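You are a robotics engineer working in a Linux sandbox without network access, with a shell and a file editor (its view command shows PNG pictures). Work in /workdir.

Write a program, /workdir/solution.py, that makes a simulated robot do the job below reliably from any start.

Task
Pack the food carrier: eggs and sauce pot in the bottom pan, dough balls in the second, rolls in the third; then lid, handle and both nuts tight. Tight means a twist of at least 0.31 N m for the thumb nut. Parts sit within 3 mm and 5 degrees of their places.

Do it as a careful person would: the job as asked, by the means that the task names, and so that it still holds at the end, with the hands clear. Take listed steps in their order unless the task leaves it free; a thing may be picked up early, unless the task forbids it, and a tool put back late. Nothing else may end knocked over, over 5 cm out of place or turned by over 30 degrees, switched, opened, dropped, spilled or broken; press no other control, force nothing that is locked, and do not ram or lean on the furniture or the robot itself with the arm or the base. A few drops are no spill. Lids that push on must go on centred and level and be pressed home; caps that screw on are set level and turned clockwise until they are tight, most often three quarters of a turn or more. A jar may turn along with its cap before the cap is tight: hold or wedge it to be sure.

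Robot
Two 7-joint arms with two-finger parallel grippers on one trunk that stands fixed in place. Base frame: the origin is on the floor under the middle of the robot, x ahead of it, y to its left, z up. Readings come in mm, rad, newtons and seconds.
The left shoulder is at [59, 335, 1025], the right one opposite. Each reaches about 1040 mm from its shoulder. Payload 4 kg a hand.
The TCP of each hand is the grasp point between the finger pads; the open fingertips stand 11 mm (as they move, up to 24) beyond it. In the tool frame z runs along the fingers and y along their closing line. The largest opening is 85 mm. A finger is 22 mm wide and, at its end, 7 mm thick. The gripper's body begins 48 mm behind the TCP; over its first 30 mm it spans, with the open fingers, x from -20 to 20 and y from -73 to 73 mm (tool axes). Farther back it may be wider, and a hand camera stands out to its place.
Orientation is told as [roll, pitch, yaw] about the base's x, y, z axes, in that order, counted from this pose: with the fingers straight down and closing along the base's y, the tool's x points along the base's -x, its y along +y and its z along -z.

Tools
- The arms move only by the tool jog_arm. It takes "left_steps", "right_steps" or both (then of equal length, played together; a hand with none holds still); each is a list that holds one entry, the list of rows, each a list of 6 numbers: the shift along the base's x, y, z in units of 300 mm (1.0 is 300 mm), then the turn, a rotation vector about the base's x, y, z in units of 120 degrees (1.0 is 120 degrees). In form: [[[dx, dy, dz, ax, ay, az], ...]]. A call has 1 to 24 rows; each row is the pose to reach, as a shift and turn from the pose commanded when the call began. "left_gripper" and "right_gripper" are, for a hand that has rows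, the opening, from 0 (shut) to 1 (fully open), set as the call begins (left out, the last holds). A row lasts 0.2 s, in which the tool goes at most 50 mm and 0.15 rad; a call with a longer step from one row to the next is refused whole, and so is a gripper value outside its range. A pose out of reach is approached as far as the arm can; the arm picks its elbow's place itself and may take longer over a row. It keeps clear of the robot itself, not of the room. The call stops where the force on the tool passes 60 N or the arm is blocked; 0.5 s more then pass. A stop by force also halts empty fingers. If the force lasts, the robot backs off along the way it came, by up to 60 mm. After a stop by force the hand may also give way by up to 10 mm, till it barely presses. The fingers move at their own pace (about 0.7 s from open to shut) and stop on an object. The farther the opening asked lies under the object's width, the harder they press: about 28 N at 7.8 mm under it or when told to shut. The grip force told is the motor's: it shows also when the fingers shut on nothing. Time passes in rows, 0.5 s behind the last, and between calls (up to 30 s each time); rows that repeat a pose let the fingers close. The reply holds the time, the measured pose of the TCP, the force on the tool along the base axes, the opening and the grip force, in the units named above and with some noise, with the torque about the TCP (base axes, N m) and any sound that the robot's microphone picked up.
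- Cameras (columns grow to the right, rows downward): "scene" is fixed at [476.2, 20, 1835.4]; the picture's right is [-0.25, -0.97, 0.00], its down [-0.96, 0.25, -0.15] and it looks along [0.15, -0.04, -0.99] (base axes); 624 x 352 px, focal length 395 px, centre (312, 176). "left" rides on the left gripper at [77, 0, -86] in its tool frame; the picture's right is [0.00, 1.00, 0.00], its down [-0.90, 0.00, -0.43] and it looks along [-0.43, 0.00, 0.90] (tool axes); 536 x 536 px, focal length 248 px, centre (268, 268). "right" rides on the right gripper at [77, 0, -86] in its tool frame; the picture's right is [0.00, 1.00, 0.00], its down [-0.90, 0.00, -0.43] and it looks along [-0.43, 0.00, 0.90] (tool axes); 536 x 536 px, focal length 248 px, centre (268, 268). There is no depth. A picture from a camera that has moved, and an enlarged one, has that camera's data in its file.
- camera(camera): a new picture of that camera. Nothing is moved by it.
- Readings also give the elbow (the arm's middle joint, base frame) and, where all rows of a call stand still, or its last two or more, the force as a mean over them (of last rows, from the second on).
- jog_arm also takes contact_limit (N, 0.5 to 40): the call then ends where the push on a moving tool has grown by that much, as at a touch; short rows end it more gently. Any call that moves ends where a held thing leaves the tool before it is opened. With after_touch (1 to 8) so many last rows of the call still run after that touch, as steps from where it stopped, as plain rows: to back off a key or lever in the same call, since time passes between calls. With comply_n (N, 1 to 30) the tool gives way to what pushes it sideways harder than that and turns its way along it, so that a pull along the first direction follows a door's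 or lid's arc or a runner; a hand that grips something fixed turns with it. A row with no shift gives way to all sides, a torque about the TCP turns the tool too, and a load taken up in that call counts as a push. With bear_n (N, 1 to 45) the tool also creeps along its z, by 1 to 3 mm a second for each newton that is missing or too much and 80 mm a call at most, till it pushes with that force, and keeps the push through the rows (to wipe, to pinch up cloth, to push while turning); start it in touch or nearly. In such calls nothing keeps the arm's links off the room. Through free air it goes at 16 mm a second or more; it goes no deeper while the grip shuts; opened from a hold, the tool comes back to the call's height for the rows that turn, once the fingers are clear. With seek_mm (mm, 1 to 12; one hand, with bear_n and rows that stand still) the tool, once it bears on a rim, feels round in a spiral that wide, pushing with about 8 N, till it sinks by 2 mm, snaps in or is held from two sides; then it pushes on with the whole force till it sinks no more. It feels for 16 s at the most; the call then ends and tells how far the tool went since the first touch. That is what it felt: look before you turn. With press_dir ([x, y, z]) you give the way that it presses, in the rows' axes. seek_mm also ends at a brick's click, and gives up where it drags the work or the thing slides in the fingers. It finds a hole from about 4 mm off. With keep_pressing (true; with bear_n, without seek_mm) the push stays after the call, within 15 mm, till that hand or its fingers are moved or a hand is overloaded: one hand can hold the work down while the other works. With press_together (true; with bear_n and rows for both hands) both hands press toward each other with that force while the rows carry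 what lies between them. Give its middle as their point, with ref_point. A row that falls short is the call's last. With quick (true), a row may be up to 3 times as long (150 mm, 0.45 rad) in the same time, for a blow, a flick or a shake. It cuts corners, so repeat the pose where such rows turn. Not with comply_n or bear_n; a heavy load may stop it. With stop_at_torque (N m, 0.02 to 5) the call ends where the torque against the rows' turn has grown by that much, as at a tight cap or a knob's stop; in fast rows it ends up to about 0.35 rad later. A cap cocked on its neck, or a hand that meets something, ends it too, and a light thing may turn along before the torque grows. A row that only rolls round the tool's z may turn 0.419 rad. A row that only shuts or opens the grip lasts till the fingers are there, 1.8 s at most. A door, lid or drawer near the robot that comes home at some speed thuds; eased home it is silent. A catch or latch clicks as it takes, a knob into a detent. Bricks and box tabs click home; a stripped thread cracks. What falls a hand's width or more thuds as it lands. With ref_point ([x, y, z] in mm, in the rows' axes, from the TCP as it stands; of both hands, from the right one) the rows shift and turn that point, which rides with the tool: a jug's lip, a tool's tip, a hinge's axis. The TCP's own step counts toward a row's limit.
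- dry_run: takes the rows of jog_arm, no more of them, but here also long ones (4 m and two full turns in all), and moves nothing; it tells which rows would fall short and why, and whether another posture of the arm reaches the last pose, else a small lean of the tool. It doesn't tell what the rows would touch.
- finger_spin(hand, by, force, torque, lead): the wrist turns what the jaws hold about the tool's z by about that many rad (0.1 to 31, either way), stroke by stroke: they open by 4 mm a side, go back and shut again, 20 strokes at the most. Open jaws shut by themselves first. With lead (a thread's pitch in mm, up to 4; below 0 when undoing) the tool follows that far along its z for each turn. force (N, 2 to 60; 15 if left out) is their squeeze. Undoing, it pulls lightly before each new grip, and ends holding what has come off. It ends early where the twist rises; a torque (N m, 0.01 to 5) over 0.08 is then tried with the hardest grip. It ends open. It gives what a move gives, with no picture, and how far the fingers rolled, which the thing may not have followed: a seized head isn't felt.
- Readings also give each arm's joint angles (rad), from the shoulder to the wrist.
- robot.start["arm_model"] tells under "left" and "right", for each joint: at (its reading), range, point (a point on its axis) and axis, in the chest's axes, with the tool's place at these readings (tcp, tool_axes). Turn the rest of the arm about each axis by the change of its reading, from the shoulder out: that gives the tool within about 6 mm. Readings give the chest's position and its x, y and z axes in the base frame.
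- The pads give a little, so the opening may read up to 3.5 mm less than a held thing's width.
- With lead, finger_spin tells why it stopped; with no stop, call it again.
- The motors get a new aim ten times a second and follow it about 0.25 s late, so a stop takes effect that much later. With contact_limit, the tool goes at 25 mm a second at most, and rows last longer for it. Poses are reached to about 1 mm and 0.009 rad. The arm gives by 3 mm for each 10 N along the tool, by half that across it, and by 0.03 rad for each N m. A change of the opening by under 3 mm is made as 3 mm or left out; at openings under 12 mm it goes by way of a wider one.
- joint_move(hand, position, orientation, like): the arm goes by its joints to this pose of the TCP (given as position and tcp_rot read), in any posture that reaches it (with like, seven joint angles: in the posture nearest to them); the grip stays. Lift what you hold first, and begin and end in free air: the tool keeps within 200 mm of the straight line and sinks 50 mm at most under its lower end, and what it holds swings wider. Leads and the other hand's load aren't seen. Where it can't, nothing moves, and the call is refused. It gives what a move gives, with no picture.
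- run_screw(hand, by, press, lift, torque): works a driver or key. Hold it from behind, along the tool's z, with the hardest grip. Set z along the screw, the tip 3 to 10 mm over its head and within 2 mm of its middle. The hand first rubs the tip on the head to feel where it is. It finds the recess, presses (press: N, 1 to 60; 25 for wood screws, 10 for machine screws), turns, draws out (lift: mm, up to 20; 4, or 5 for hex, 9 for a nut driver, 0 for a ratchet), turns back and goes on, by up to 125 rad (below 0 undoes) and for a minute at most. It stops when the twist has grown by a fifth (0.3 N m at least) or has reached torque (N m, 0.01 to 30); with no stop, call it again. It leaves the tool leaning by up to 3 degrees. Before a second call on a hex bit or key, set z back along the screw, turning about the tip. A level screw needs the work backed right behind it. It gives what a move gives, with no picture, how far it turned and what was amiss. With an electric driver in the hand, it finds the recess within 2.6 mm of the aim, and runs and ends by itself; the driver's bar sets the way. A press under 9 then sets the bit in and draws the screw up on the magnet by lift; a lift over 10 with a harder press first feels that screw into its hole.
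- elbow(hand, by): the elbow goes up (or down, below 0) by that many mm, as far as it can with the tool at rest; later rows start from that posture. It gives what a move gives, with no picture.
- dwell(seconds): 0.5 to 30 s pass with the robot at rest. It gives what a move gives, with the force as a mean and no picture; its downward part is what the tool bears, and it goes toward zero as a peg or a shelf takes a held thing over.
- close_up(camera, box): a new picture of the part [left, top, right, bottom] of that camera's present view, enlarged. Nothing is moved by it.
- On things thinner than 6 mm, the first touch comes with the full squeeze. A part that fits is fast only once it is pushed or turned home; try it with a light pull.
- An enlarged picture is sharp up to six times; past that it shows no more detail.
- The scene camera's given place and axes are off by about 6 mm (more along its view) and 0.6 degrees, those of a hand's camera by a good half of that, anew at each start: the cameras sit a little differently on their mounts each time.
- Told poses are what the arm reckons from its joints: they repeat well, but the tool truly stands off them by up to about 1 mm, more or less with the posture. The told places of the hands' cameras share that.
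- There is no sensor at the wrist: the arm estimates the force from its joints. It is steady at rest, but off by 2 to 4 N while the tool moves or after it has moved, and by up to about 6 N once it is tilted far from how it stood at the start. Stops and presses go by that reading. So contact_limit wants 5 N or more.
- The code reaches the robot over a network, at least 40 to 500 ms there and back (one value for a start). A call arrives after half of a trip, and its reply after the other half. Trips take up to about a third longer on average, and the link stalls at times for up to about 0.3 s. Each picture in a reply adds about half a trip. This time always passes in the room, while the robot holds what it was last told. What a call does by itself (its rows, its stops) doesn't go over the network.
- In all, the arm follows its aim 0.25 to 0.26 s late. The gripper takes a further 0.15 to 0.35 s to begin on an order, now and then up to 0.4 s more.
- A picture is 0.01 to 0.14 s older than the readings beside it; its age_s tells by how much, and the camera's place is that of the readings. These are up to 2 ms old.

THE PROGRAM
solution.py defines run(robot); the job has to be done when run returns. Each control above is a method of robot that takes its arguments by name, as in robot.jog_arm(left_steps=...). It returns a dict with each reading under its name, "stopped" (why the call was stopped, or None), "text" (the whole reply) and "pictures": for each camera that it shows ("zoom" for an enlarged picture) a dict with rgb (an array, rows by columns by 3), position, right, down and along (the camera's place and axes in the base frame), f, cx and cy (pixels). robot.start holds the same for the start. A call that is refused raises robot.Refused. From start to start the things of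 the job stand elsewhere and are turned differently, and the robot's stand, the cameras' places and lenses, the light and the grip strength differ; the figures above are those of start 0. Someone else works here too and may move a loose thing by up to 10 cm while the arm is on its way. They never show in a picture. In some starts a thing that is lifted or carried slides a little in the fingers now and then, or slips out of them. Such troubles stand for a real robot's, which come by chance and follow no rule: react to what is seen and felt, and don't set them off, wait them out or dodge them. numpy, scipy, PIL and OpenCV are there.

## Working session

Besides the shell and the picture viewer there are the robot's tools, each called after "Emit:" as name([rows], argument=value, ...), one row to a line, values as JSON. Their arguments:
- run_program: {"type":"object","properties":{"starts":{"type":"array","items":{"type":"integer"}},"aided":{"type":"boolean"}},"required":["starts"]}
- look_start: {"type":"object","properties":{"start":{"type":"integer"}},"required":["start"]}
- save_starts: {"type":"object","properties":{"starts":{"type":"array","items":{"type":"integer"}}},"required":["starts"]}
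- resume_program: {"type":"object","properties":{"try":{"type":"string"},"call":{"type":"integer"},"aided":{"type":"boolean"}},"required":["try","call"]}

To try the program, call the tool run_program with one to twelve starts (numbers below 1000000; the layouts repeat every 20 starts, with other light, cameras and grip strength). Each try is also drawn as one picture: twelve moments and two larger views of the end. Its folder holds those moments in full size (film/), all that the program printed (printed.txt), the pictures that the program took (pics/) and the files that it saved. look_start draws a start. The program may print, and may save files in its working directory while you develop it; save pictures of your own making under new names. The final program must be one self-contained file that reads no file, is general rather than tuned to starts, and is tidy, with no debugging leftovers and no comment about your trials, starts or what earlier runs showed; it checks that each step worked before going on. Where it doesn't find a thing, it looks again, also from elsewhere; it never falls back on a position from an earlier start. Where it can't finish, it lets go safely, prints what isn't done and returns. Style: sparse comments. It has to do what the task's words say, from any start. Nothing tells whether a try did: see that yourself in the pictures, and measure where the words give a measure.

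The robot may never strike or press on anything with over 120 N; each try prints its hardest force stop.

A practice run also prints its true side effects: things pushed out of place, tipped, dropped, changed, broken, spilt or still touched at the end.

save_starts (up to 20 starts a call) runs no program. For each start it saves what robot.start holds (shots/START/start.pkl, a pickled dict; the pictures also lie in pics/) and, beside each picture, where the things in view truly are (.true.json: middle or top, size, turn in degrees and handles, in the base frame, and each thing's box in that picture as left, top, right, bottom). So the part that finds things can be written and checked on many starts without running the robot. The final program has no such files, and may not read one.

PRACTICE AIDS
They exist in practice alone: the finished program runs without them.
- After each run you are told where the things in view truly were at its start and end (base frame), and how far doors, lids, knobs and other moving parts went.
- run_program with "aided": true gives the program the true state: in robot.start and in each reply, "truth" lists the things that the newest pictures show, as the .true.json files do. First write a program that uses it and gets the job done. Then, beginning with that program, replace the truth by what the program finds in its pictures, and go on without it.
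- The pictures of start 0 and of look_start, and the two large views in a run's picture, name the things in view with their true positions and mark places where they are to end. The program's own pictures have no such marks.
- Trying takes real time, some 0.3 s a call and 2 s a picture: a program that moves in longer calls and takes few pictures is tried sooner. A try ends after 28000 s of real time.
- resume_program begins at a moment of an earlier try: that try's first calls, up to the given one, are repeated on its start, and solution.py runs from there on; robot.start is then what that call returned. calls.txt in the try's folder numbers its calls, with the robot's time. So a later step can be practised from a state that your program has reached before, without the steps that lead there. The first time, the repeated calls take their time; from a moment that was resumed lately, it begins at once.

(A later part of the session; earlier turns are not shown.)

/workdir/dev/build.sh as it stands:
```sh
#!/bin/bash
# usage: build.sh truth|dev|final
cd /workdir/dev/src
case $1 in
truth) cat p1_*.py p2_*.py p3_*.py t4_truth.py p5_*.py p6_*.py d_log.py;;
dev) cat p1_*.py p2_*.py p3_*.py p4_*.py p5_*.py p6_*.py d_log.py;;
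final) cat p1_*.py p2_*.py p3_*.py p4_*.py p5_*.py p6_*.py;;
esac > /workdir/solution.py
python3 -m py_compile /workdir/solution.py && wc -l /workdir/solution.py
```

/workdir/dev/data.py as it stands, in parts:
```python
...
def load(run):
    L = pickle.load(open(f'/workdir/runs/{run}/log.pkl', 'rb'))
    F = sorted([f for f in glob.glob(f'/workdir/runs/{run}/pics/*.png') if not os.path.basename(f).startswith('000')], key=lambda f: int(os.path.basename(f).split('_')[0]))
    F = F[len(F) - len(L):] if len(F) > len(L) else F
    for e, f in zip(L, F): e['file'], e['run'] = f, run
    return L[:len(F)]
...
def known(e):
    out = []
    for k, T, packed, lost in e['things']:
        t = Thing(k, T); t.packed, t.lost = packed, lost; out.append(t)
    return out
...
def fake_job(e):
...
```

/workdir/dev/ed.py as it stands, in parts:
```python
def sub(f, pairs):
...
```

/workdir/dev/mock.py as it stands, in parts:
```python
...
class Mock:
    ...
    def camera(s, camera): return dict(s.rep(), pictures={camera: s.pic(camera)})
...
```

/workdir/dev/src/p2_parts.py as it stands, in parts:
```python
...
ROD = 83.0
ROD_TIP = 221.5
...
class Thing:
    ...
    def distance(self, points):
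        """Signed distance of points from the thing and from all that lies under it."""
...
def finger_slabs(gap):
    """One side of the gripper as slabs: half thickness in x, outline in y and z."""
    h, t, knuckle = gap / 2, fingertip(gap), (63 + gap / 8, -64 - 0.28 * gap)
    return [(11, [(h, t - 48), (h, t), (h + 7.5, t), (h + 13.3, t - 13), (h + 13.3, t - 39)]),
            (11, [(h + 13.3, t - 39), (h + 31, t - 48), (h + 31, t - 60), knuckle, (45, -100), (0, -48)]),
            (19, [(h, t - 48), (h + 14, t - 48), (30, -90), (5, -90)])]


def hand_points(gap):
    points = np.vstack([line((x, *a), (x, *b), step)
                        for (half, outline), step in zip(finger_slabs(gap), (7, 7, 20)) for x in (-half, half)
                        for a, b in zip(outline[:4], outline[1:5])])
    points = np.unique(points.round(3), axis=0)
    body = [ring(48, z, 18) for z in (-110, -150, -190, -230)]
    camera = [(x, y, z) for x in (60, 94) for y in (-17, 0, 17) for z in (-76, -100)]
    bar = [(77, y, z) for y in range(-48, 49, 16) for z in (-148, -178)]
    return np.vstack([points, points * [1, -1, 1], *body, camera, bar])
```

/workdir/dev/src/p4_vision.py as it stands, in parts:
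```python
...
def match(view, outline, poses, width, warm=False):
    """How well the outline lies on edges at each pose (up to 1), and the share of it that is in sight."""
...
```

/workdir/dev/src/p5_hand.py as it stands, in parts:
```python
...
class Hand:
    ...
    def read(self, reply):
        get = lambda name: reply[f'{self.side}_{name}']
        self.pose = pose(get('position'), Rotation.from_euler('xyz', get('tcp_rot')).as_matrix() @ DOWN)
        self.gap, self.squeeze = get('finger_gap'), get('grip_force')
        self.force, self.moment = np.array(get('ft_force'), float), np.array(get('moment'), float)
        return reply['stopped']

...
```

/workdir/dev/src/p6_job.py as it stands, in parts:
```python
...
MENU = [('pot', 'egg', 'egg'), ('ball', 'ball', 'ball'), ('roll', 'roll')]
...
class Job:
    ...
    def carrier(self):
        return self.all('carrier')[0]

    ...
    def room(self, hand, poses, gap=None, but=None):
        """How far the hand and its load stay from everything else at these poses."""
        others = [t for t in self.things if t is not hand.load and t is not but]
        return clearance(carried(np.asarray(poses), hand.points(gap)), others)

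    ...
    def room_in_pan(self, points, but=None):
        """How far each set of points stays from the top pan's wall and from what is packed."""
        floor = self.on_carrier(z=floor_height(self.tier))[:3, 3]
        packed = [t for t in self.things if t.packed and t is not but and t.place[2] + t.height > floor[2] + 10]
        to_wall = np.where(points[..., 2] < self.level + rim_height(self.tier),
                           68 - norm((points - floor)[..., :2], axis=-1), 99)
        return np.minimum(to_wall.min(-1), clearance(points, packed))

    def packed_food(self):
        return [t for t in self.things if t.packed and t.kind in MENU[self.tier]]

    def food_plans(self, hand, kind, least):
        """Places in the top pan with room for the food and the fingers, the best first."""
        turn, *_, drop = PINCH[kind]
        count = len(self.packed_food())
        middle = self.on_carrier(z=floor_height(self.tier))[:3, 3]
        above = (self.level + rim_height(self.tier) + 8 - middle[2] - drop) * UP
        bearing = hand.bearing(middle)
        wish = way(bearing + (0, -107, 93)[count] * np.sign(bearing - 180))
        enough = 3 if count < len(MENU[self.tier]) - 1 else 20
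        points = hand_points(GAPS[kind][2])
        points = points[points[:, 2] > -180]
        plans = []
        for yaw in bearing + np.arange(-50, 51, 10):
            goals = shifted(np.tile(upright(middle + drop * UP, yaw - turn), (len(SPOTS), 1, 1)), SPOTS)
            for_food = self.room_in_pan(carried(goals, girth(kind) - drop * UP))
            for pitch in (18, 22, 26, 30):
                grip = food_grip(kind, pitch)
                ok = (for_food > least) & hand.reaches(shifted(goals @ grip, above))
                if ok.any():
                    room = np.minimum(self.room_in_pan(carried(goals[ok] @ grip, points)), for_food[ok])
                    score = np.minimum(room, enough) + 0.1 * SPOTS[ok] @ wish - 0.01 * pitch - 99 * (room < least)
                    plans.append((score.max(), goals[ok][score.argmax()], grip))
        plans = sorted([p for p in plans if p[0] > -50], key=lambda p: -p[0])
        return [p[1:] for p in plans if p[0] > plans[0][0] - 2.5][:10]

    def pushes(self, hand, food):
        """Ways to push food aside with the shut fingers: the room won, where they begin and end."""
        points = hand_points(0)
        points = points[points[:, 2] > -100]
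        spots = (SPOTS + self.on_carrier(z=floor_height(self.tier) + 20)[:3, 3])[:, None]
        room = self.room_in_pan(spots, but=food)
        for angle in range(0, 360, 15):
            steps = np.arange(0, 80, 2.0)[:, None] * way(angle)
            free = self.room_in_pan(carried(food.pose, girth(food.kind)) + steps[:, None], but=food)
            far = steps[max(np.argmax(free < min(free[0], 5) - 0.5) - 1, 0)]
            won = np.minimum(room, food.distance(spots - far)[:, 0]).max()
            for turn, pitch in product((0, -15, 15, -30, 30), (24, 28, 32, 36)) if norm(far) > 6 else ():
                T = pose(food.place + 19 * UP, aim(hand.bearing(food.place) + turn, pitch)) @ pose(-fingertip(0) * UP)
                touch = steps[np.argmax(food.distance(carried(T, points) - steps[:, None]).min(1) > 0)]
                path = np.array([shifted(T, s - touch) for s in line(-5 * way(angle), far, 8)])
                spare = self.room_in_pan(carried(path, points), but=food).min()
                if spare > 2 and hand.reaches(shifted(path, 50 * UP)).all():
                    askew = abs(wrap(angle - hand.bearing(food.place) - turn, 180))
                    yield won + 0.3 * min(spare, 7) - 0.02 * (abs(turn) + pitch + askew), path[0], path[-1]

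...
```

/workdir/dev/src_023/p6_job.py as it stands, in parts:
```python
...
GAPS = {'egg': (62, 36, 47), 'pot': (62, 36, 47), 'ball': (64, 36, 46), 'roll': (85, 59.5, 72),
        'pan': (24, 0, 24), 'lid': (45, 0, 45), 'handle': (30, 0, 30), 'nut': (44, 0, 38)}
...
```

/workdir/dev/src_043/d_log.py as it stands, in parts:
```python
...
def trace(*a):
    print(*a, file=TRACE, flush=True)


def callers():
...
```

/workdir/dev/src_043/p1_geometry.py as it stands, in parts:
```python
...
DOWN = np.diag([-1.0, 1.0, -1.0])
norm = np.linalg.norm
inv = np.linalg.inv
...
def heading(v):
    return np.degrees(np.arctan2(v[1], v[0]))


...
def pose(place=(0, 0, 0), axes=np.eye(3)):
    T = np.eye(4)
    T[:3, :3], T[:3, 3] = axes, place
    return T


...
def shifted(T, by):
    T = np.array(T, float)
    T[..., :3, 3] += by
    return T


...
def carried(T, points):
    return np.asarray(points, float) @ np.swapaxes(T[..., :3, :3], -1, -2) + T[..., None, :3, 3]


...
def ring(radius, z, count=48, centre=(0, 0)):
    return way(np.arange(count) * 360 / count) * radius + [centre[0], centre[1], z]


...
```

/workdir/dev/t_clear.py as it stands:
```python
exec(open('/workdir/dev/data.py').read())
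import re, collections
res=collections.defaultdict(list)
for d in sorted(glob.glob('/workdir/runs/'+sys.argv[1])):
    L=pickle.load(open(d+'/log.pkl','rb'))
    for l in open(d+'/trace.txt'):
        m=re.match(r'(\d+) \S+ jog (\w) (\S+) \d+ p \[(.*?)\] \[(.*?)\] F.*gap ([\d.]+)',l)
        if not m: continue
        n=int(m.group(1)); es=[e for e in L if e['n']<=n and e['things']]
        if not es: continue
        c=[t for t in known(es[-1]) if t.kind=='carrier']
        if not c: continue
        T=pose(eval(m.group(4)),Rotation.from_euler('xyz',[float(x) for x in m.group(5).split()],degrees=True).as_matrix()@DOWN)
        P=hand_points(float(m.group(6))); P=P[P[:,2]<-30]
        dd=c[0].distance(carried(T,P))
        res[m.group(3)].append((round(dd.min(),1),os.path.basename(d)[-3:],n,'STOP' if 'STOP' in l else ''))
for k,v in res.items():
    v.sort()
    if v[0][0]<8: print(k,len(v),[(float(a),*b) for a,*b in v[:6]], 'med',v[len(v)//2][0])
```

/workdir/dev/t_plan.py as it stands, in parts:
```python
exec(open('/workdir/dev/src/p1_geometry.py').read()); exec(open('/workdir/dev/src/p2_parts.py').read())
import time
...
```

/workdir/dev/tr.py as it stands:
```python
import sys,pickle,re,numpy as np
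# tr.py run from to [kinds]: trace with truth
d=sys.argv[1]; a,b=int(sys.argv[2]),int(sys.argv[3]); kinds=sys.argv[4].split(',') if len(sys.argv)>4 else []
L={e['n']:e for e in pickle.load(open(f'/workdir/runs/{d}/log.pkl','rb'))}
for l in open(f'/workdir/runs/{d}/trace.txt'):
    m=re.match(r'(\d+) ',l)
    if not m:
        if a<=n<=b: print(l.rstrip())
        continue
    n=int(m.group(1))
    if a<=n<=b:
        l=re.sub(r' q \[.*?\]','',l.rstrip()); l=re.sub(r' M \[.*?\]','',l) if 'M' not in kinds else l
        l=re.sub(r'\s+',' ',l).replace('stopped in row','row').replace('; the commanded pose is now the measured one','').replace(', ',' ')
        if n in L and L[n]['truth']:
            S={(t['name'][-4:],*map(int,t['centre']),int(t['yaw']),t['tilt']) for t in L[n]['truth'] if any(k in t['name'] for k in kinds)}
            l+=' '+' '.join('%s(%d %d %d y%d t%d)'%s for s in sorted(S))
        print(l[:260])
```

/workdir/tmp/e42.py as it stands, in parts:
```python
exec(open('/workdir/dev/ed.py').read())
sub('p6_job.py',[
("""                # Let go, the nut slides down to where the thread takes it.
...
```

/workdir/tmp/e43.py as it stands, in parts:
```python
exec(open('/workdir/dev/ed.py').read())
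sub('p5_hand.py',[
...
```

```bash
cd /workdir; python3 dev/tr.py 044_start309 36 42 ott | cut -c1-200; python3 dev/tr.py 044_start305 36 42 ott| cut -c1-200; python3 dev/tr.py 041_start221 66 72 ott| cut -c1-200; cat > dev/t_c2.py <<'E'
exec(open('/workdir/dev/data.py').read())
import re
for run,n in (('044_start309',39),('044_start305',39),('041_start221',69),('044_start305',308),('044_start309',208),('041_start213',239)):
    d='/workdir/runs/'+run
    L=pickle.load(open(d+'/log.pkl','rb'))
    for l in open(d+'/trace.txt'):
        m=re.match(r'(\d+) \S+ jog (\w) (\S+) \d+ p \[(.*?)\] \[(.*?)\] F.*gap ([\d.]+)',l)
        if m and int(m.group(1))==n:
            c=[t for t in known([e for e in L if e['n']<=n][-1]) if t.kind=='carrier'][0]
            T=pose(eval(m.group(4)),Rotation.from_euler('xyz',[float(x) for x in m.group(5).split()],degrees=True).as_matrix()@DOWN)
            P=hand_points(float(m.group(6))); P=P[P[:,2]<-30]
            dd=c.distance(carried(T,P)); print(run,n,m.group(6),dd.min(),P[dd.argmin()],carried(inv(c.pose)@T,P[dd.argmin()][None]), carried(inv(T)@c.pose,[(x,0,ROD_TIP) for x in (-ROD,ROD)]).ravel())
E
python3 dev/t_c2.py
```

```text
36 76.3 jog r pack/travel 18 p [784.6 68.7 843.8] [ -0.2 30.3 -112.7] F [-0.9 -0.6 -0.6] gap 41.4 12.8
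37 None camera right pack/look  pan(789 40 839 y-90 t0) roll(674 -345 748 y-90 t0) roll(764 -345 748 y-90 t0)
38 77.7 jog r pack/travel 2 p [783.5 68.8 843.1] [ 0.3 29.7 -112.5] F [-1.3 -1.1 -0.4] gap 41.4 13.0
39 80.9 jog r pack/lower 13 p [783.5 68.7 778.8] [ 0.2 29.7 -112.5] F [-0.1 0.1 -1.5] gap 41.4 13.5
40 82.3 jog r pack/let_go/set_gap 1 p [783.4 68.9 779.3] [ 0.2 29.7 -112.5] F [-1.1 -0.1 -1.0] gap 47.4 0.2
41 84.3 jog r pack/rise 7 p [783.7 69.3 843.0] [ 0.3 29.7 -112.4] F [0.7 0.3 -2.1] gap 47.4 0.1
42 87.8 jog r pack/look_into_pan/view_from_above/travel 13 p [733.1 12.6 857.9] [ -0.4 25.7 -153. ] F [-0.5 -0.2 -2.0] gap 47.4 0.0
36 80.9 jog r pack/travel 18 p [785.3 68.4 844.2] [ 0. 30.2 -112.8] F [0.2 1.2 0.0] gap 41.2 25.7
37 None camera right pack/look  pan(789 40 839 y-90 t0) roll(674 -345 748 y-90 t0) roll(764 -345 748 y-90 t0)
38 83.2 jog r pack/travel 2 p [782.1 70.0 841.0] [ 0. 30.1 -112.7] F [3.1 -0.4 1.3] gap 41.2 25.6
39 86.5 jog r pack/lower 13 p [782.2 70.4 779.5] [ -0.2 30.1 -112.9] F [2.4 0.4 2.9] gap 41.2 26.0
40 87.9 jog r pack/let_go/set_gap 1 p [783.3 68.8 779.3] [ -0.1 29.8 -113. ] F [4.0 0.8 3.9] gap 46.8 0.0
41 90.2 jog r pack/rise 7 p [781.6 71.4 841.3] [ 0.3 29.9 -112.7] F [2.2 -0.5 -0.3] gap 46.8 0.0
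42 93.8 jog r pack/look_into_pan/view_from_above/travel 13 p [733.1 12.3 857.6] [ -0.3 25.4 -152.8] F [-0.2 1.4 -0.1] gap 46.8 0.1
66 132.7 jog r pack/travel 18 p [784.0 68.5 842.9] [ 0.1 29.9 -112.5] F [1.3 -1.0 0.5] gap 41.6 19.1
67 None camera right pack/look  pan(789 40 839 y-90 t0) roll(674 -345 748 y-90 t0) roll(764 -345 748 y-90 t0)
68 134.5 jog r pack/travel 2 p [784.6 68.2 844.6] [ 0.2 30. -113. ] F [-0.1 -1.2 1.3] gap 41.6 19.2
69 137.9 jog r pack/lower 13 p [784.2 68.3 780.4] [ 0.2 30. -113. ] F [1.0 1.3 1.1] gap 41.6 19.1
70 139.2 jog r pack/let_go/set_gap 1 p [784.2 68.4 780.9] [ 0.2 30. -113. ] F [0.9 1.4 1.6] gap 47.1 0.1
71 141.4 jog r pack/rise 7 p [783.9 69.5 844.7] [ 0.2 30. -112.9] F [-0.4 -0.8 0.2] gap 47.1 0.0
72 144.8 jog r pack/look_into_pan/view_from_above/travel 12 p [734.5 10.5 858.5] [ 0. 25.8 -152.5] F [2.1 2.3 1.8] gap 47.1 0.1
044_start309 39 41.4 -2.2670656377019975 [  -8.34   47.27 -190.  ] [[ 83.83  -1.52 212.97]] [ 130.31  -15.31 -120.96   -2.94   48.38 -196.74]
044_start305 39 41.2 -1.913364520395476 [  -8.34   47.27 -190.  ] [[ 83.58  -2.   213.17]] [ 129.39  -15.14 -119.57   -3.02   48.87 -196.55]
041_start221 69 41.6 -1.4148941097972498 [  -8.34   47.27 -190.  ] [[ 84.36  -2.2  213.6 ]] [ 129.77  -16.36 -119.61   -2.56   48.78 -195.78]
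044_start305 308 0.0 1.2175083623959608 [-11.    58.43 -59.94] [[ 81.37   2.98 222.72]] [  17.9  -102.57  -43.39  -14.45   59.36  -60.38]
044_start309 208 0.0 2.845947809596496 [-11.    53.86 -55.88] [[ 80.44  -3.82 224.28]] [  22.83 -104.95  -36.56   -9.5    57.15  -51.91]
041_start213 239 0.0 3.8961140501209734 [-11.    58.43 -59.94] [[ 81.95  -7.5  223.05]] [  25.87 -101.32  -40.26   -5.45   61.01  -55.21]
```

```bash
cd /workdir; python3 - <<'E'
exec(open('/workdir/dev/ed.py').read())
sub('p2_parts.py',[("""    body = [ring(48, z, 18) for z in (-110, -150, -190, -230)]
""","""    body = [ring(47, z, 24) for z in range(-110, -231, -12)]
"""),("(63 + gap / 8, -64 - 0.28 * gap)","(64 + gap / 9, -63 - 0.29 * gap)")])
E
python3 dev/t_clear.py '04[14]_*' | cut -c1-250; cat dev/t_plan.py
```

```text
pack/travel 178 [(6.1, '222', 142, ''), (6.6, '224', 146, ''), (7.0, '214', 143, ''), (7.5, '309', 148, ''), (7.6, '214', 145, ''), (7.7, '213', 167, '')] med 11.8
pack/lower 89 [(-1.3, '219', 39, ''), (-1.1, '214', 39, ''), (-1.1, '222', 39, ''), (-1.0, '213', 39, ''), (-1.0, '309', 39, ''), (-0.9, '220', 39, '')] med 9.9
pack/let_go/set_gap 86 [(-1.6, '223', 40, ''), (-1.4, '219', 40, ''), (-1.4, '305', 40, ''), (-1.0, '214', 40, ''), (-0.9, '213', 40, ''), (-0.9, '222', 40, '')] med 9.1
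pack/rise 88 [(4.2, '222', 145, ''), (4.5, '224', 149, ''), (5.2, '309', 151, ''), (5.5, '214', 148, ''), (5.7, '213', 170, ''), (6.1, '220', 168, '')] med 11.3
pack/make_room/lower 50 [(0.5, '305', 308, 'STOP'), (0.8, '305', 309, 'STOP'), (0.9, '305', 248, 'STOP'), (1.1, '224', 206, 'STOP'), (1.1, '305', 342, 'STOP'), (1.2, '305', 275, 'STOP')] med 1.8
pack/make_room 7 [(5.3, '221', 244, ''), (7.3, '224', 215, ''), (7.9, '220', 226, ''), (8.2, '219', 215, ''), (8.4, '302', 206, ''), (9.7, '214', 208, '')] med 8.2
exec(open('/workdir/dev/src/p1_geometry.py').read()); exec(open('/workdir/dev/src/p2_parts.py').read())
import time
np.set_printoptions(suppress=True,linewidth=200,precision=1)
SH=np.array([59,-335,1025.])
print(len(hand_points(48)))
def reach(T): return 724-norm(T[...,:3,3]-309.5*T[...,:3,2]-SH,axis=-1)
G={'egg':(90,42,47,21,6,3,4),'pot':(90,42,47,29,7,3,1),'ball':(90,40,46,19,6,3,8),'roll':(0,62,72,17,6,1,10)}
def plan(kind,things,floor,rim,want,cap=4):
    across,w,gap,hz,dc,xc,drop=G[kind]
    g=np.arange(-45,47,3.); P=np.stack(np.meshgrid(g,g),-1).reshape(-1,2); P=P[norm(P,axis=1)<47]
    best=(-99,); hp=hand_points(gap); hp=hp[hp[:,2]>-180]
    a,b,_=FOOD[kind]
    for yaw in range(157,258,10):
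        for th in (18,22,26,30):
            R=aim(yaw,th); grip=pose((hz+drop)*UP-R@[-xc,0,fingertip(w)-dc],R)
            T=shifted(np.tile(grip,(len(P),1,1)),np.c_[P+[789,40],np.full(len(P),floor)])
            ok=reach(shifted(T,(rim-floor+8-drop)*UP))>0
            if ok.sum()<5: continue
            oy=yaw+90-across
            body=carried(upright([0,0,20],oy),np.vstack([ring(1,0,24),[[0,0,0]]])*[a,b,0])[None]+np.c_[P+[789,40],np.full(len(P),floor)][:,None]
            cb=np.minimum(clearance(body,things),68-norm(body[...,:2]-[789,40],axis=-1).max(1))
            ok&=cb>-1
            if not ok.any(): continue
            pts=carried(T[ok],hp); ch=clearance(pts,things)
            low=pts[...,2]<rim; ch=np.minimum(ch,np.where(low,68-norm(pts[...,:2]-[789,40],axis=-1),99).min(1))
            sc=np.minimum(np.minimum(ch,cb[ok]+1),cap)+.1*P[ok]@way(want)[:2]-.01*th
            i=sc.argmax()
            if sc[i]>best[0]: best=(sc[i],ch[i],cb[ok][i],P[ok][i],yaw,th,oy)
    return best
for tier,seq in enumerate((('egg','egg','pot'),('ball',)*3,('roll','roll'))):
    things=[Thing('carrier',upright([789,40,728],90))]+[Thing('pan',upright([789,40,728+60.5+53.5*k],90)) for k in range(tier)]
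    floor=736 if tier==0 else 728+60.5+53.5*(tier-1)+2; rim=793+53.5*tier
    for k,kind in enumerate(seq):
        t=time.time(); b=plan(kind,things,floor,rim,[207,100,300][k],cap=3 if k<len(seq)-1 else 20); print(kind,np.array(b[:3]),b[3:],round(time.time()-t,1))
        p=b[3] if kind!='roll' else 38*way(b[4])[:2]
        things.append(Thing(kind,upright([*(p+[789,40]),floor],b[6])))
```

```bash
cd /workdir; python3 - <<'E'
exec(open('/workdir/dev/ed.py').read())
sub('p6_job.py',[("""        points = hand_points(GAPS[kind][2])
        points = points[points[:, 2] > -180]
""","""        points = hand_points(GAPS[kind][2])
"""),("""        points = hand_points(0)
        points = points[points[:, 2] > -100]
""","""        points = hand_points(0)
"""),("if spare > 2 and hand.reaches","if spare > 3 and hand.reaches")])
E
cat > dev/t_plan2.py <<'E'
exec(open('/workdir/dev/data.py').read())
for run in sys.argv[1:]:
    L=load(run); seen=set()
    for i,e in enumerate(L):
        if e['tag'] in ('pack/pick/look','pack/make_room/look_into_pan/look'):
            job,hand=fake_job(e); job.blocked=[]
            key=job.tier,len(job.packed_food())
            if key in seen or key[1]>=len(MENU[job.tier]): continue
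            seen.add(key); kind=MENU[job.tier][key[1]]; t=time.time()
            for least in (2.5,2,0,-2):
                P=job.food_plans(hand,kind,least)
                if P: break
                O=[(p,f) for f in job.packed_food() for p in job.pushes(hand,f)]
                if not O: print('   no push'); continue
                (s,a,b),f=max(O,key=lambda o:o[0][0])
                d=b[:3,3]-a[:3,3]
                print('   push',len(O),round(s,1),a[:3,3],b[:3,3],'yaw',round(heading(a[:3,1])-90),'room',job.room(hand,[a,b],0,but=f),'food',f.place-job.carrier.place,round(f.yaw))
                f.pose=shifted(f.pose,d*(1-5/norm(d)))
            if P:
                g,gr=P[0]; T=g@gr
                print(run[-3:],kind,least,len(P),(g[:3,3]-job.carrier.place)[:2],'yaw',round(heading(T[:3,1])-90)%360,'pitch',round(np.degrees(np.arccos(-T[2,2]))),'room',job.room_in_pan(carried(T[None],hand_points(GAPS[kind][2]))),round(time.time()-t,1))
            else: print(run,kind,'NONE')
E
python3 dev/t_plan2.py 044_start305 044_start309 041_start213 041_start221
```

```text
(no output)
```

```bash
cd /workdir; python3 - <<'E'
import pickle,collections
exec(open('/workdir/dev/data.py').read())
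print(collections.Counter(e['tag'] for e in load('044_start305')))
E
sed -i "s#e\['tag'\] in ('pack/pick/look','pack/make_room/look_into_pan/look')#e['tag'] in ('pack/pick','pack/make_room/look_into_pan')#" dev/t_plan2.py; python3 dev/t_plan2.py 044_start305 044_start309 041_start213 041_start221
```

```text
Counter({'pack/make_room/look_into_pan': 32, 'pack/pick': 14, 'pack/look_into_pan': 14, 'survey': 8, 'stack_pan/thread_on/line_up/see_load': 8, 'pack': 7, 'stack_pan/measure_carrier': 6, 'stack_pan/pick': 4, 'stack_pan/thread_on/see_load': 4, 'stack_pan/thread_on/sink_to/see_load': 4, 'measure_carrier': 3, 'stack_pan/check_seat': 2, 'pack/pick/rise/holds': 1, 'pack/travel/holds': 1})
305 pot 2.5 10 [-33. -15.] yaw 207 pitch 18 room [3.35] 2.3
305 egg 2.5 10 [ 3. 33.] yaw 237 pitch 30 room [3.69] 0.7
305 egg 2.5 2 [ 27. -18.] yaw 167 pitch 30 room [4.92] 0.3
305 ball 2.5 10 [-33. -15.] yaw 207 pitch 18 room [3.08] 2.8
305 ball 2.5 10 [ 3. 33.] yaw 237 pitch 30 room [3.74] 0.7
305 ball 2.5 1 [ 21. -21.] yaw 167 pitch 30 room [3.86] 0.3
305 roll 2.5 10 [-21.  -3.] yaw 187 pitch 22 room [2.94] 1.1
   push 23 36.8 [813.59  24.69 883.99] [787.51  31.67 883.99] yaw -183 room [ 4.7  15.79] food [-12.11  -1.47 117.9 ] -94
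305 roll 2 3 [30.  3.] yaw 187 pitch 30 room [6.59] 1.8
309 pot 2.5 10 [-33. -15.] yaw 207 pitch 18 room [3.37] 2.3
309 egg 2.5 10 [ 3. 33.] yaw 237 pitch 30 room [3.68] 0.6
309 egg 2.5 2 [ 24. -21.] yaw 167 pitch 30 room [4.52] 0.3
309 ball 2.5 10 [-33. -15.] yaw 207 pitch 18 room [3.07] 2.8
309 ball 2.5 10 [ 3. 33.] yaw 237 pitch 30 room [3.74] 0.6
309 ball 2.5 1 [ 18. -24.] yaw 167 pitch 30 room [3.66] 0.3
309 roll 2.5 10 [-21.  -3.] yaw 187 pitch 22 room [2.94] 1.1
   push 32 37.4 [808.07  20.57 884.07] [787.79  26.01 884.07] yaw -183 room [ 7.5  13.29] food [-18.17  -6.14 117.9 ] -88
309 roll 2 4 [27. 15.] yaw 207 pitch 30 room [5.87] 1.7
213 pot 2.5 10 [-33. -15.] yaw 207 pitch 18 room [3.38] 2.3
213 egg 2.5 10 [ 3. 33.] yaw 237 pitch 30 room [3.68] 0.7
213 egg 2.5 2 [ 24. -21.] yaw 167 pitch 30 room [4.16] 0.3
213 ball 2.5 10 [-33. -15.] yaw 207 pitch 18 room [3.07] 2.3
213 ball 2.5 10 [ 3. 33.] yaw 237 pitch 30 room [3.74] 0.5
213 ball 2.5 1 [ 18. -24.] yaw 167 pitch 30 room [3.14] 0.2
213 roll 2.5 10 [-21.  -3.] yaw 187 pitch 22 room [2.95] 0.8
   push 35 37.6 [807.61  21.89 883.8 ] [787.32  27.32 883.8 ] yaw -183 room [ 8.97 14.2 ] food [-18.58  -4.06 117.9 ] -90
213 roll 2 4 [30.  3.] yaw 187 pitch 30 room [6.6] 1.2
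221 pot 2.5 10 [-33. -15.] yaw 207 pitch 18 room [3.36] 1.7
221 egg 2.5 10 [ 3. 33.] yaw 237 pitch 30 room [3.68] 0.5
221 egg 2.5 2 [ 24. -21.] yaw 167 pitch 30 room [4.45] 0.2
221 ball 2.5 10 [-33. -15.] yaw 207 pitch 18 room [3.08] 2.2
221 ball 2.5 10 [ 3. 33.] yaw 237 pitch 30 room [3.75] 0.5
221 ball 2.5 1 [ 18. -24.] yaw 167 pitch 30 room [3.66] 0.3
221 roll 2.5 10 [-21.  -3.] yaw 187 pitch 22 room [2.95] 0.8
   push 36 38.5 [804.34  47.86 885.41] [785.99  42.95 885.41] yaw -167 room [18.6  18.01] food [-20.08  -2.65 117.9 ] -82
221 roll 2 4 [27. 12.] yaw 207 pitch 30 room [6.2] 1.4
```

```bash
cd /workdir; ls runs/043_start309/film; ls runs/043_start309/pics | grep png | tr '\n' ' ' | cut -c1-3000
```

```text
00_0s.png
01_48s.png
02_77s.png
03_113s.png
04_164s.png
05_208s.png
06_300s.png
07_374s.png
08_519s.png
09_714s.png
10_794s.png
11_926s.png
000_left.png 000_right.png 000_scene.png 007_left.png 008_right.png 011_right.png 012_zoom.png 013_zoom.png 016_right.png 018_right.png 026_right.png 033_right.png 034_zoom.png 037_right.png 039_right.png 047_right.png 055_right.png 056_zoom.png 058_right.png 061_right.png 068_right.png 076_right.png 077_zoom.png 081_left.png 082_zoom.png 083_zoom.png 086_left.png 088_left.png 095_zoom.png 096_left.png 100_zoom.png 101_left.png 103_zoom.png 104_left.png 107_zoom.png 108_left.png 112_left.png 116_right.png 118_right.png 127_right.png 134_right.png 135_zoom.png 138_right.png 140_right.png 149_right.png 155_right.png 156_zoom.png 159_right.png 161_right.png 170_right.png 176_right.png 177_zoom.png 181_left.png 182_zoom.png 183_zoom.png 185_left.png 187_left.png 194_zoom.png 195_left.png 200_zoom.png 201_left.png 204_zoom.png 205_left.png 207_zoom.png 208_left.png 212_left.png 216_right.png 218_right.png 220_right.png 229_right.png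 235_right.png 236_zoom.png 245_right.png 246_zoom.png 248_right.png 250_right.png 259_right.png 266_right.png 267_zoom.png 269_right.png 270_zoom.png 271_zoom.png 273_right.png 275_right.png 281_right.png 287_right.png 289_right.png 293_right.png 296_left.png 297_zoom.png 298_zoom.png 301_left.png 303_left.png 310_zoom.png 311_left.png 316_zoom.png 318_left.png 319_zoom.png 320_left.png 322_zoom.png 323_left.png 324_zoom.png 325_left.png 330_zoom.png 331_left.png 333_zoom.png 334_left.png 336_zoom.png 337_left.png 342_left.png 344_left.png 345_zoom.png 346_zoom.png 348_left.png 350_left.png 356_zoom.png 361_zoom.png 368_right.png 369_zoom.png 370_zoom.png 372_right.png 374_right.png 380_zoom.png 386_zoom.png 391_zoom.png 398_zoom.png 409_zoom.png 411_zoom.png 420_zoom.png 422_zoom.png 430_zoom.png 432_zoom.png 441_zoom.png 443_zoom.png 451_zoom.png 453_zoom.png 462_zoom.png 464_zoom.png 472_zoom.png 475_zoom.png 483_zoom.png 485_zoom.png 493_zoom.png 496_zoom.png 504_zoom.png 506_zoom.png 514_zoom.png 517_zoom.png 525_zoom.png 527_zoom.png 535_zoom.png 537_zoom.png 546_zoom.png 548_zoom.png 557_zoom.png 560_zoom.png 570_zoom.png 573_zoom.png 582_zoom.png 585_zoom.png 592_zoom.png 598_zoom.png 604_zoom.png 
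```

View /workdir/runs/043_start309/film.png

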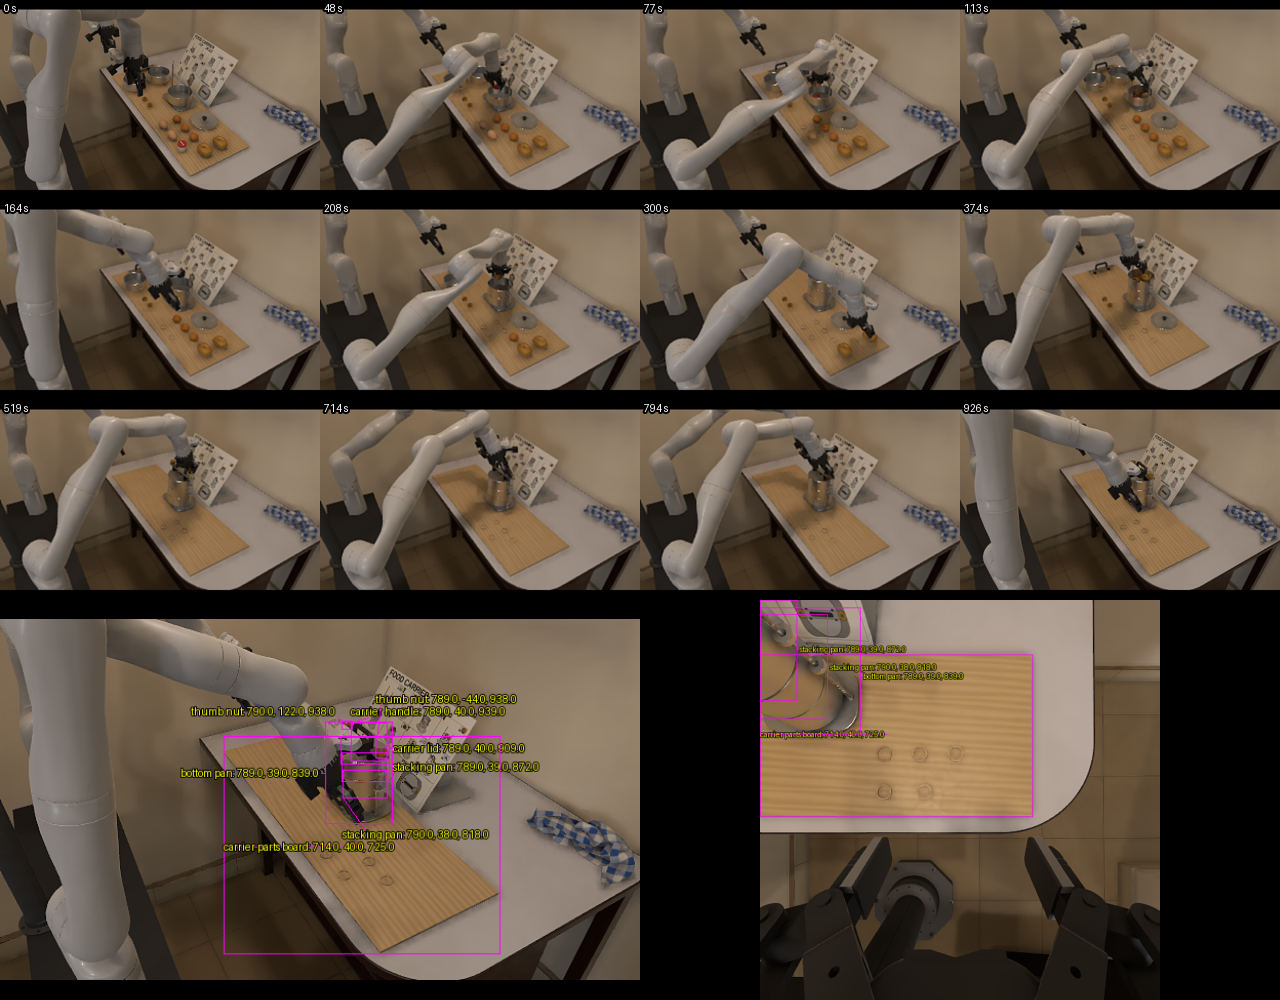

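```bash
cd /workdir; python3 - <<'E'
from PIL import Image, ImageDraw
ns=['177_zoom','208_left','212_left','267_zoom','301_left','342_left']
W=Image.new('RGB',(536*3,536*2))
for i,n in enumerate(ns):
    im=Image.open(f'runs/043_start309/pics/{n}.png').resize((536,536)); ImageDraw.Draw(im).text((5,5),n,fill='yellow')
    W.paste(im,(536*(i%3),536*(i//3)))
W.save('tmp/m309.png')
E
```

```text
(no output)
```

View /workdir/tmp/m309.png

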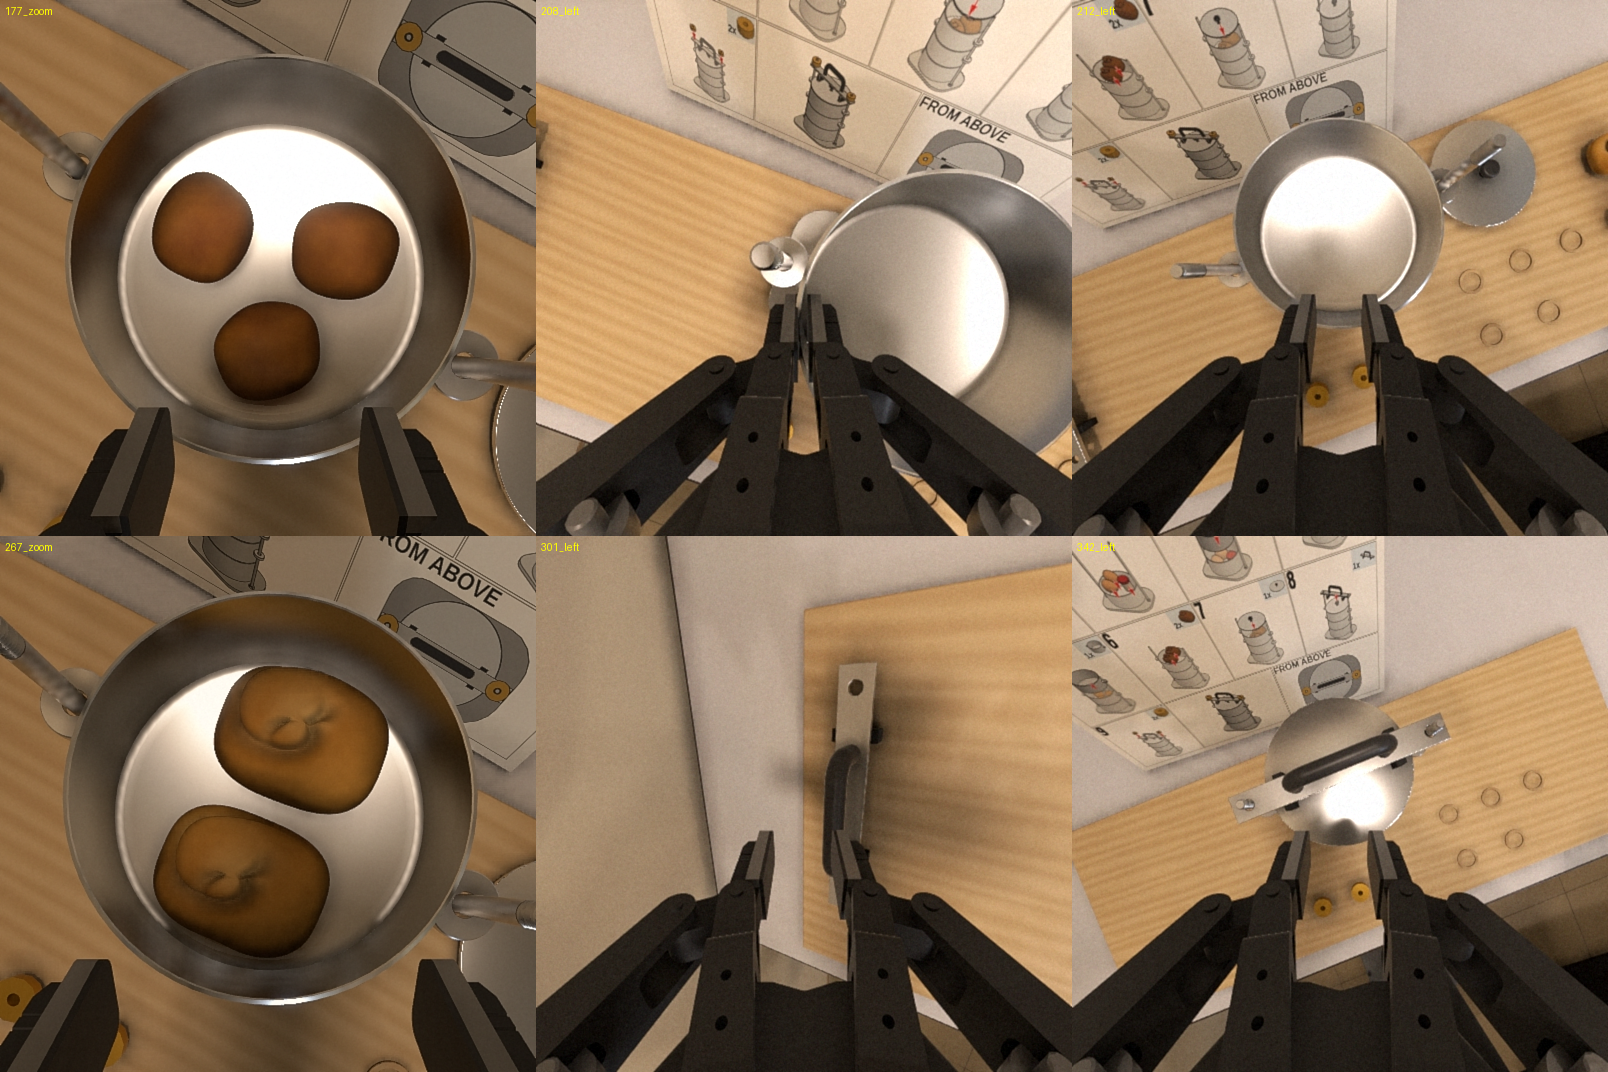

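```bash
cd /workdir; sed -n 165,195p runs/043_start309/calls.txt | tr '\n' ';'; cat > solution.py <<'E'
def run(robot):
    r = robot.camera(camera='left')
    T = r['truth']; T = T if isinstance(T, list) else T['things']
    for t in T:
        if 'pan' in t['name']: print(t)
    s = robot.start
    print(s.get('left_position'), s.get('left_ft_force'), s.get('left_finger_gap'))
E
```

```text
165 272.2 s camera;166 273.9 s jog_arm;167 275.5 s jog_arm;168 277.2 s jog_arm;169 278.8 s jog_arm;170 279.0 s close_up;171 279.2 s camera;172 282.1 s jog_arm;173 282.3 s close_up;174 282.5 s camera;175 286.0 s jog_arm;176 286.1 s close_up;177 286.4 s camera;178 289.0 s jog_arm;179 290.4 s jog_arm;180 293.1 s jog_arm;181 293.2 s camera;182 296.0 s jog_arm;183 299.9 s jog_arm;184 300.0 s camera;185 301.9 s jog_arm;186 302.1 s camera;187 303.7 s jog_arm;188 303.9 s camera;189 304.8 s jog_arm;190 306.9 s jog_arm;191 308.3 s jog_arm;192 309.6 s jog_arm;193 310.8 s jog_arm;194 312.1 s jog_arm;195 317.9 s jog_arm;
```

Emit:
resume_program(try="043_start309", call=180, aided=true)

```text
start 309: the program ran to its end; ended at 293 s after 1 calls; force stops 0; side effects: none; picture: runs/045_start309/film.png
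truly, at the start (base frame, mm): stacking pan middle [629.0, 305.0, 757.0], turned -90.0 degrees; stacking pan middle [799.0, 305.0, 757.0], turned -90.0 degrees; boiled egg middle [594.0, -113.0, 748.0], turned -88.0 degrees; boiled egg middle [594.0, -198.0, 748.0], turned -88.0 degrees; sauce pot middle [594.0, -280.0, 747.0], turned -90.0 degrees; dough ball middle [678.0, -107.0, 745.0], turned -84.0 degrees; dough ball middle [678.0, -182.0, 745.0], turned -84.0 degrees; dough ball middle [678.0, -257.0, 745.0], turned -84.0 degrees; knotted roll middle [674.0, -345.0, 748.0], turned -90.0 degrees; knotted roll middle [764.0, -345.0, 748.0], turned -90.0 degrees; carrier lid middle [804.0, -175.0, 742.0], turned -90.0 degrees; carrier handle middle [744.0, 450.0, 763.0], turned 0.0 degrees; thumb nut middle [614.0, 140.0, 736.0], turned -90.0 degrees; thumb nut middle [614.0, 75.0, 736.0], turned -90.0 degrees
truly, at the end (base frame, mm): stacking pan middle [789.0, 40.0, 872.0], turned -90.0 degrees; stacking pan middle [790.0, 39.0, 818.0], turned -90.0 degrees; knotted roll middle [674.0, -345.0, 748.0], turned -90.0 degrees; knotted roll middle [764.0, -345.0, 748.0], turned -90.0 degrees; carrier lid middle [804.0, -175.0, 742.0], turned -90.0 degrees; carrier handle middle [744.0, 450.0, 763.0], turned 0.0 degrees; thumb nut middle [614.0, 140.0, 736.0], turned -90.0 degrees; thumb nut middle [614.0, 75.0, 736.0], turned -90.0 degrees; bottom pan middle [789.0, 40.0, 839.0], turned -90.0 degrees; carrier parts board middle [714.0, 40.0, 725.0], turned -90.0 degrees; food carrier leaflet middle [1014.0, 116.0, 853.0], turned -94.0 degrees
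{'name': 'stacking pan', 'centre': [789.0, 40.0, 872.0], 'size': [193.0, 140.0, 58.0], 'yaw': -90.0, 'tilt': 1, 'foot_top_z': [841.0, 903.0]}
{'name': 'stacking pan', 'centre': [790.0, 39.0, 818.0], 'size': [193.0, 140.0, 58.0], 'yaw': -90.0, 'tilt': 0, 'foot_top_z': [789.0, 847.0]}
{'name': 'bottom pan', 'centre': [789.0, 40.0, 839.0], 'size': [196.0, 144.0, 221.0], 'yaw': -90.0, 'tilt': 0, 'foot_top_z': [728.0, 949.0]}
[731.9, 62.9, 958.4] [0.1, -0.9, 1.1] 24.1
```

```bash
cd /workdir; dev/build.sh dev; cat >> solution.py <<'E'

_holds, FAKED = Hand.holds, {}
def _fake(self):
    c = callers()
    if self.load and self.load.kind in ('egg', 'ball', 'roll'):
        if c.startswith('pack/lower') and self.load.kind not in FAKED:
            FAKED[self.load.kind] = self.load
            return False
        if c.startswith('free_hands') and FAKED.get(self.load.kind) is self.load:
            FAKED[self.load.kind] = None
            return False
    return _holds(self)
Hand.holds = _fake
E
```

```text
1730 /workdir/solution.py
```

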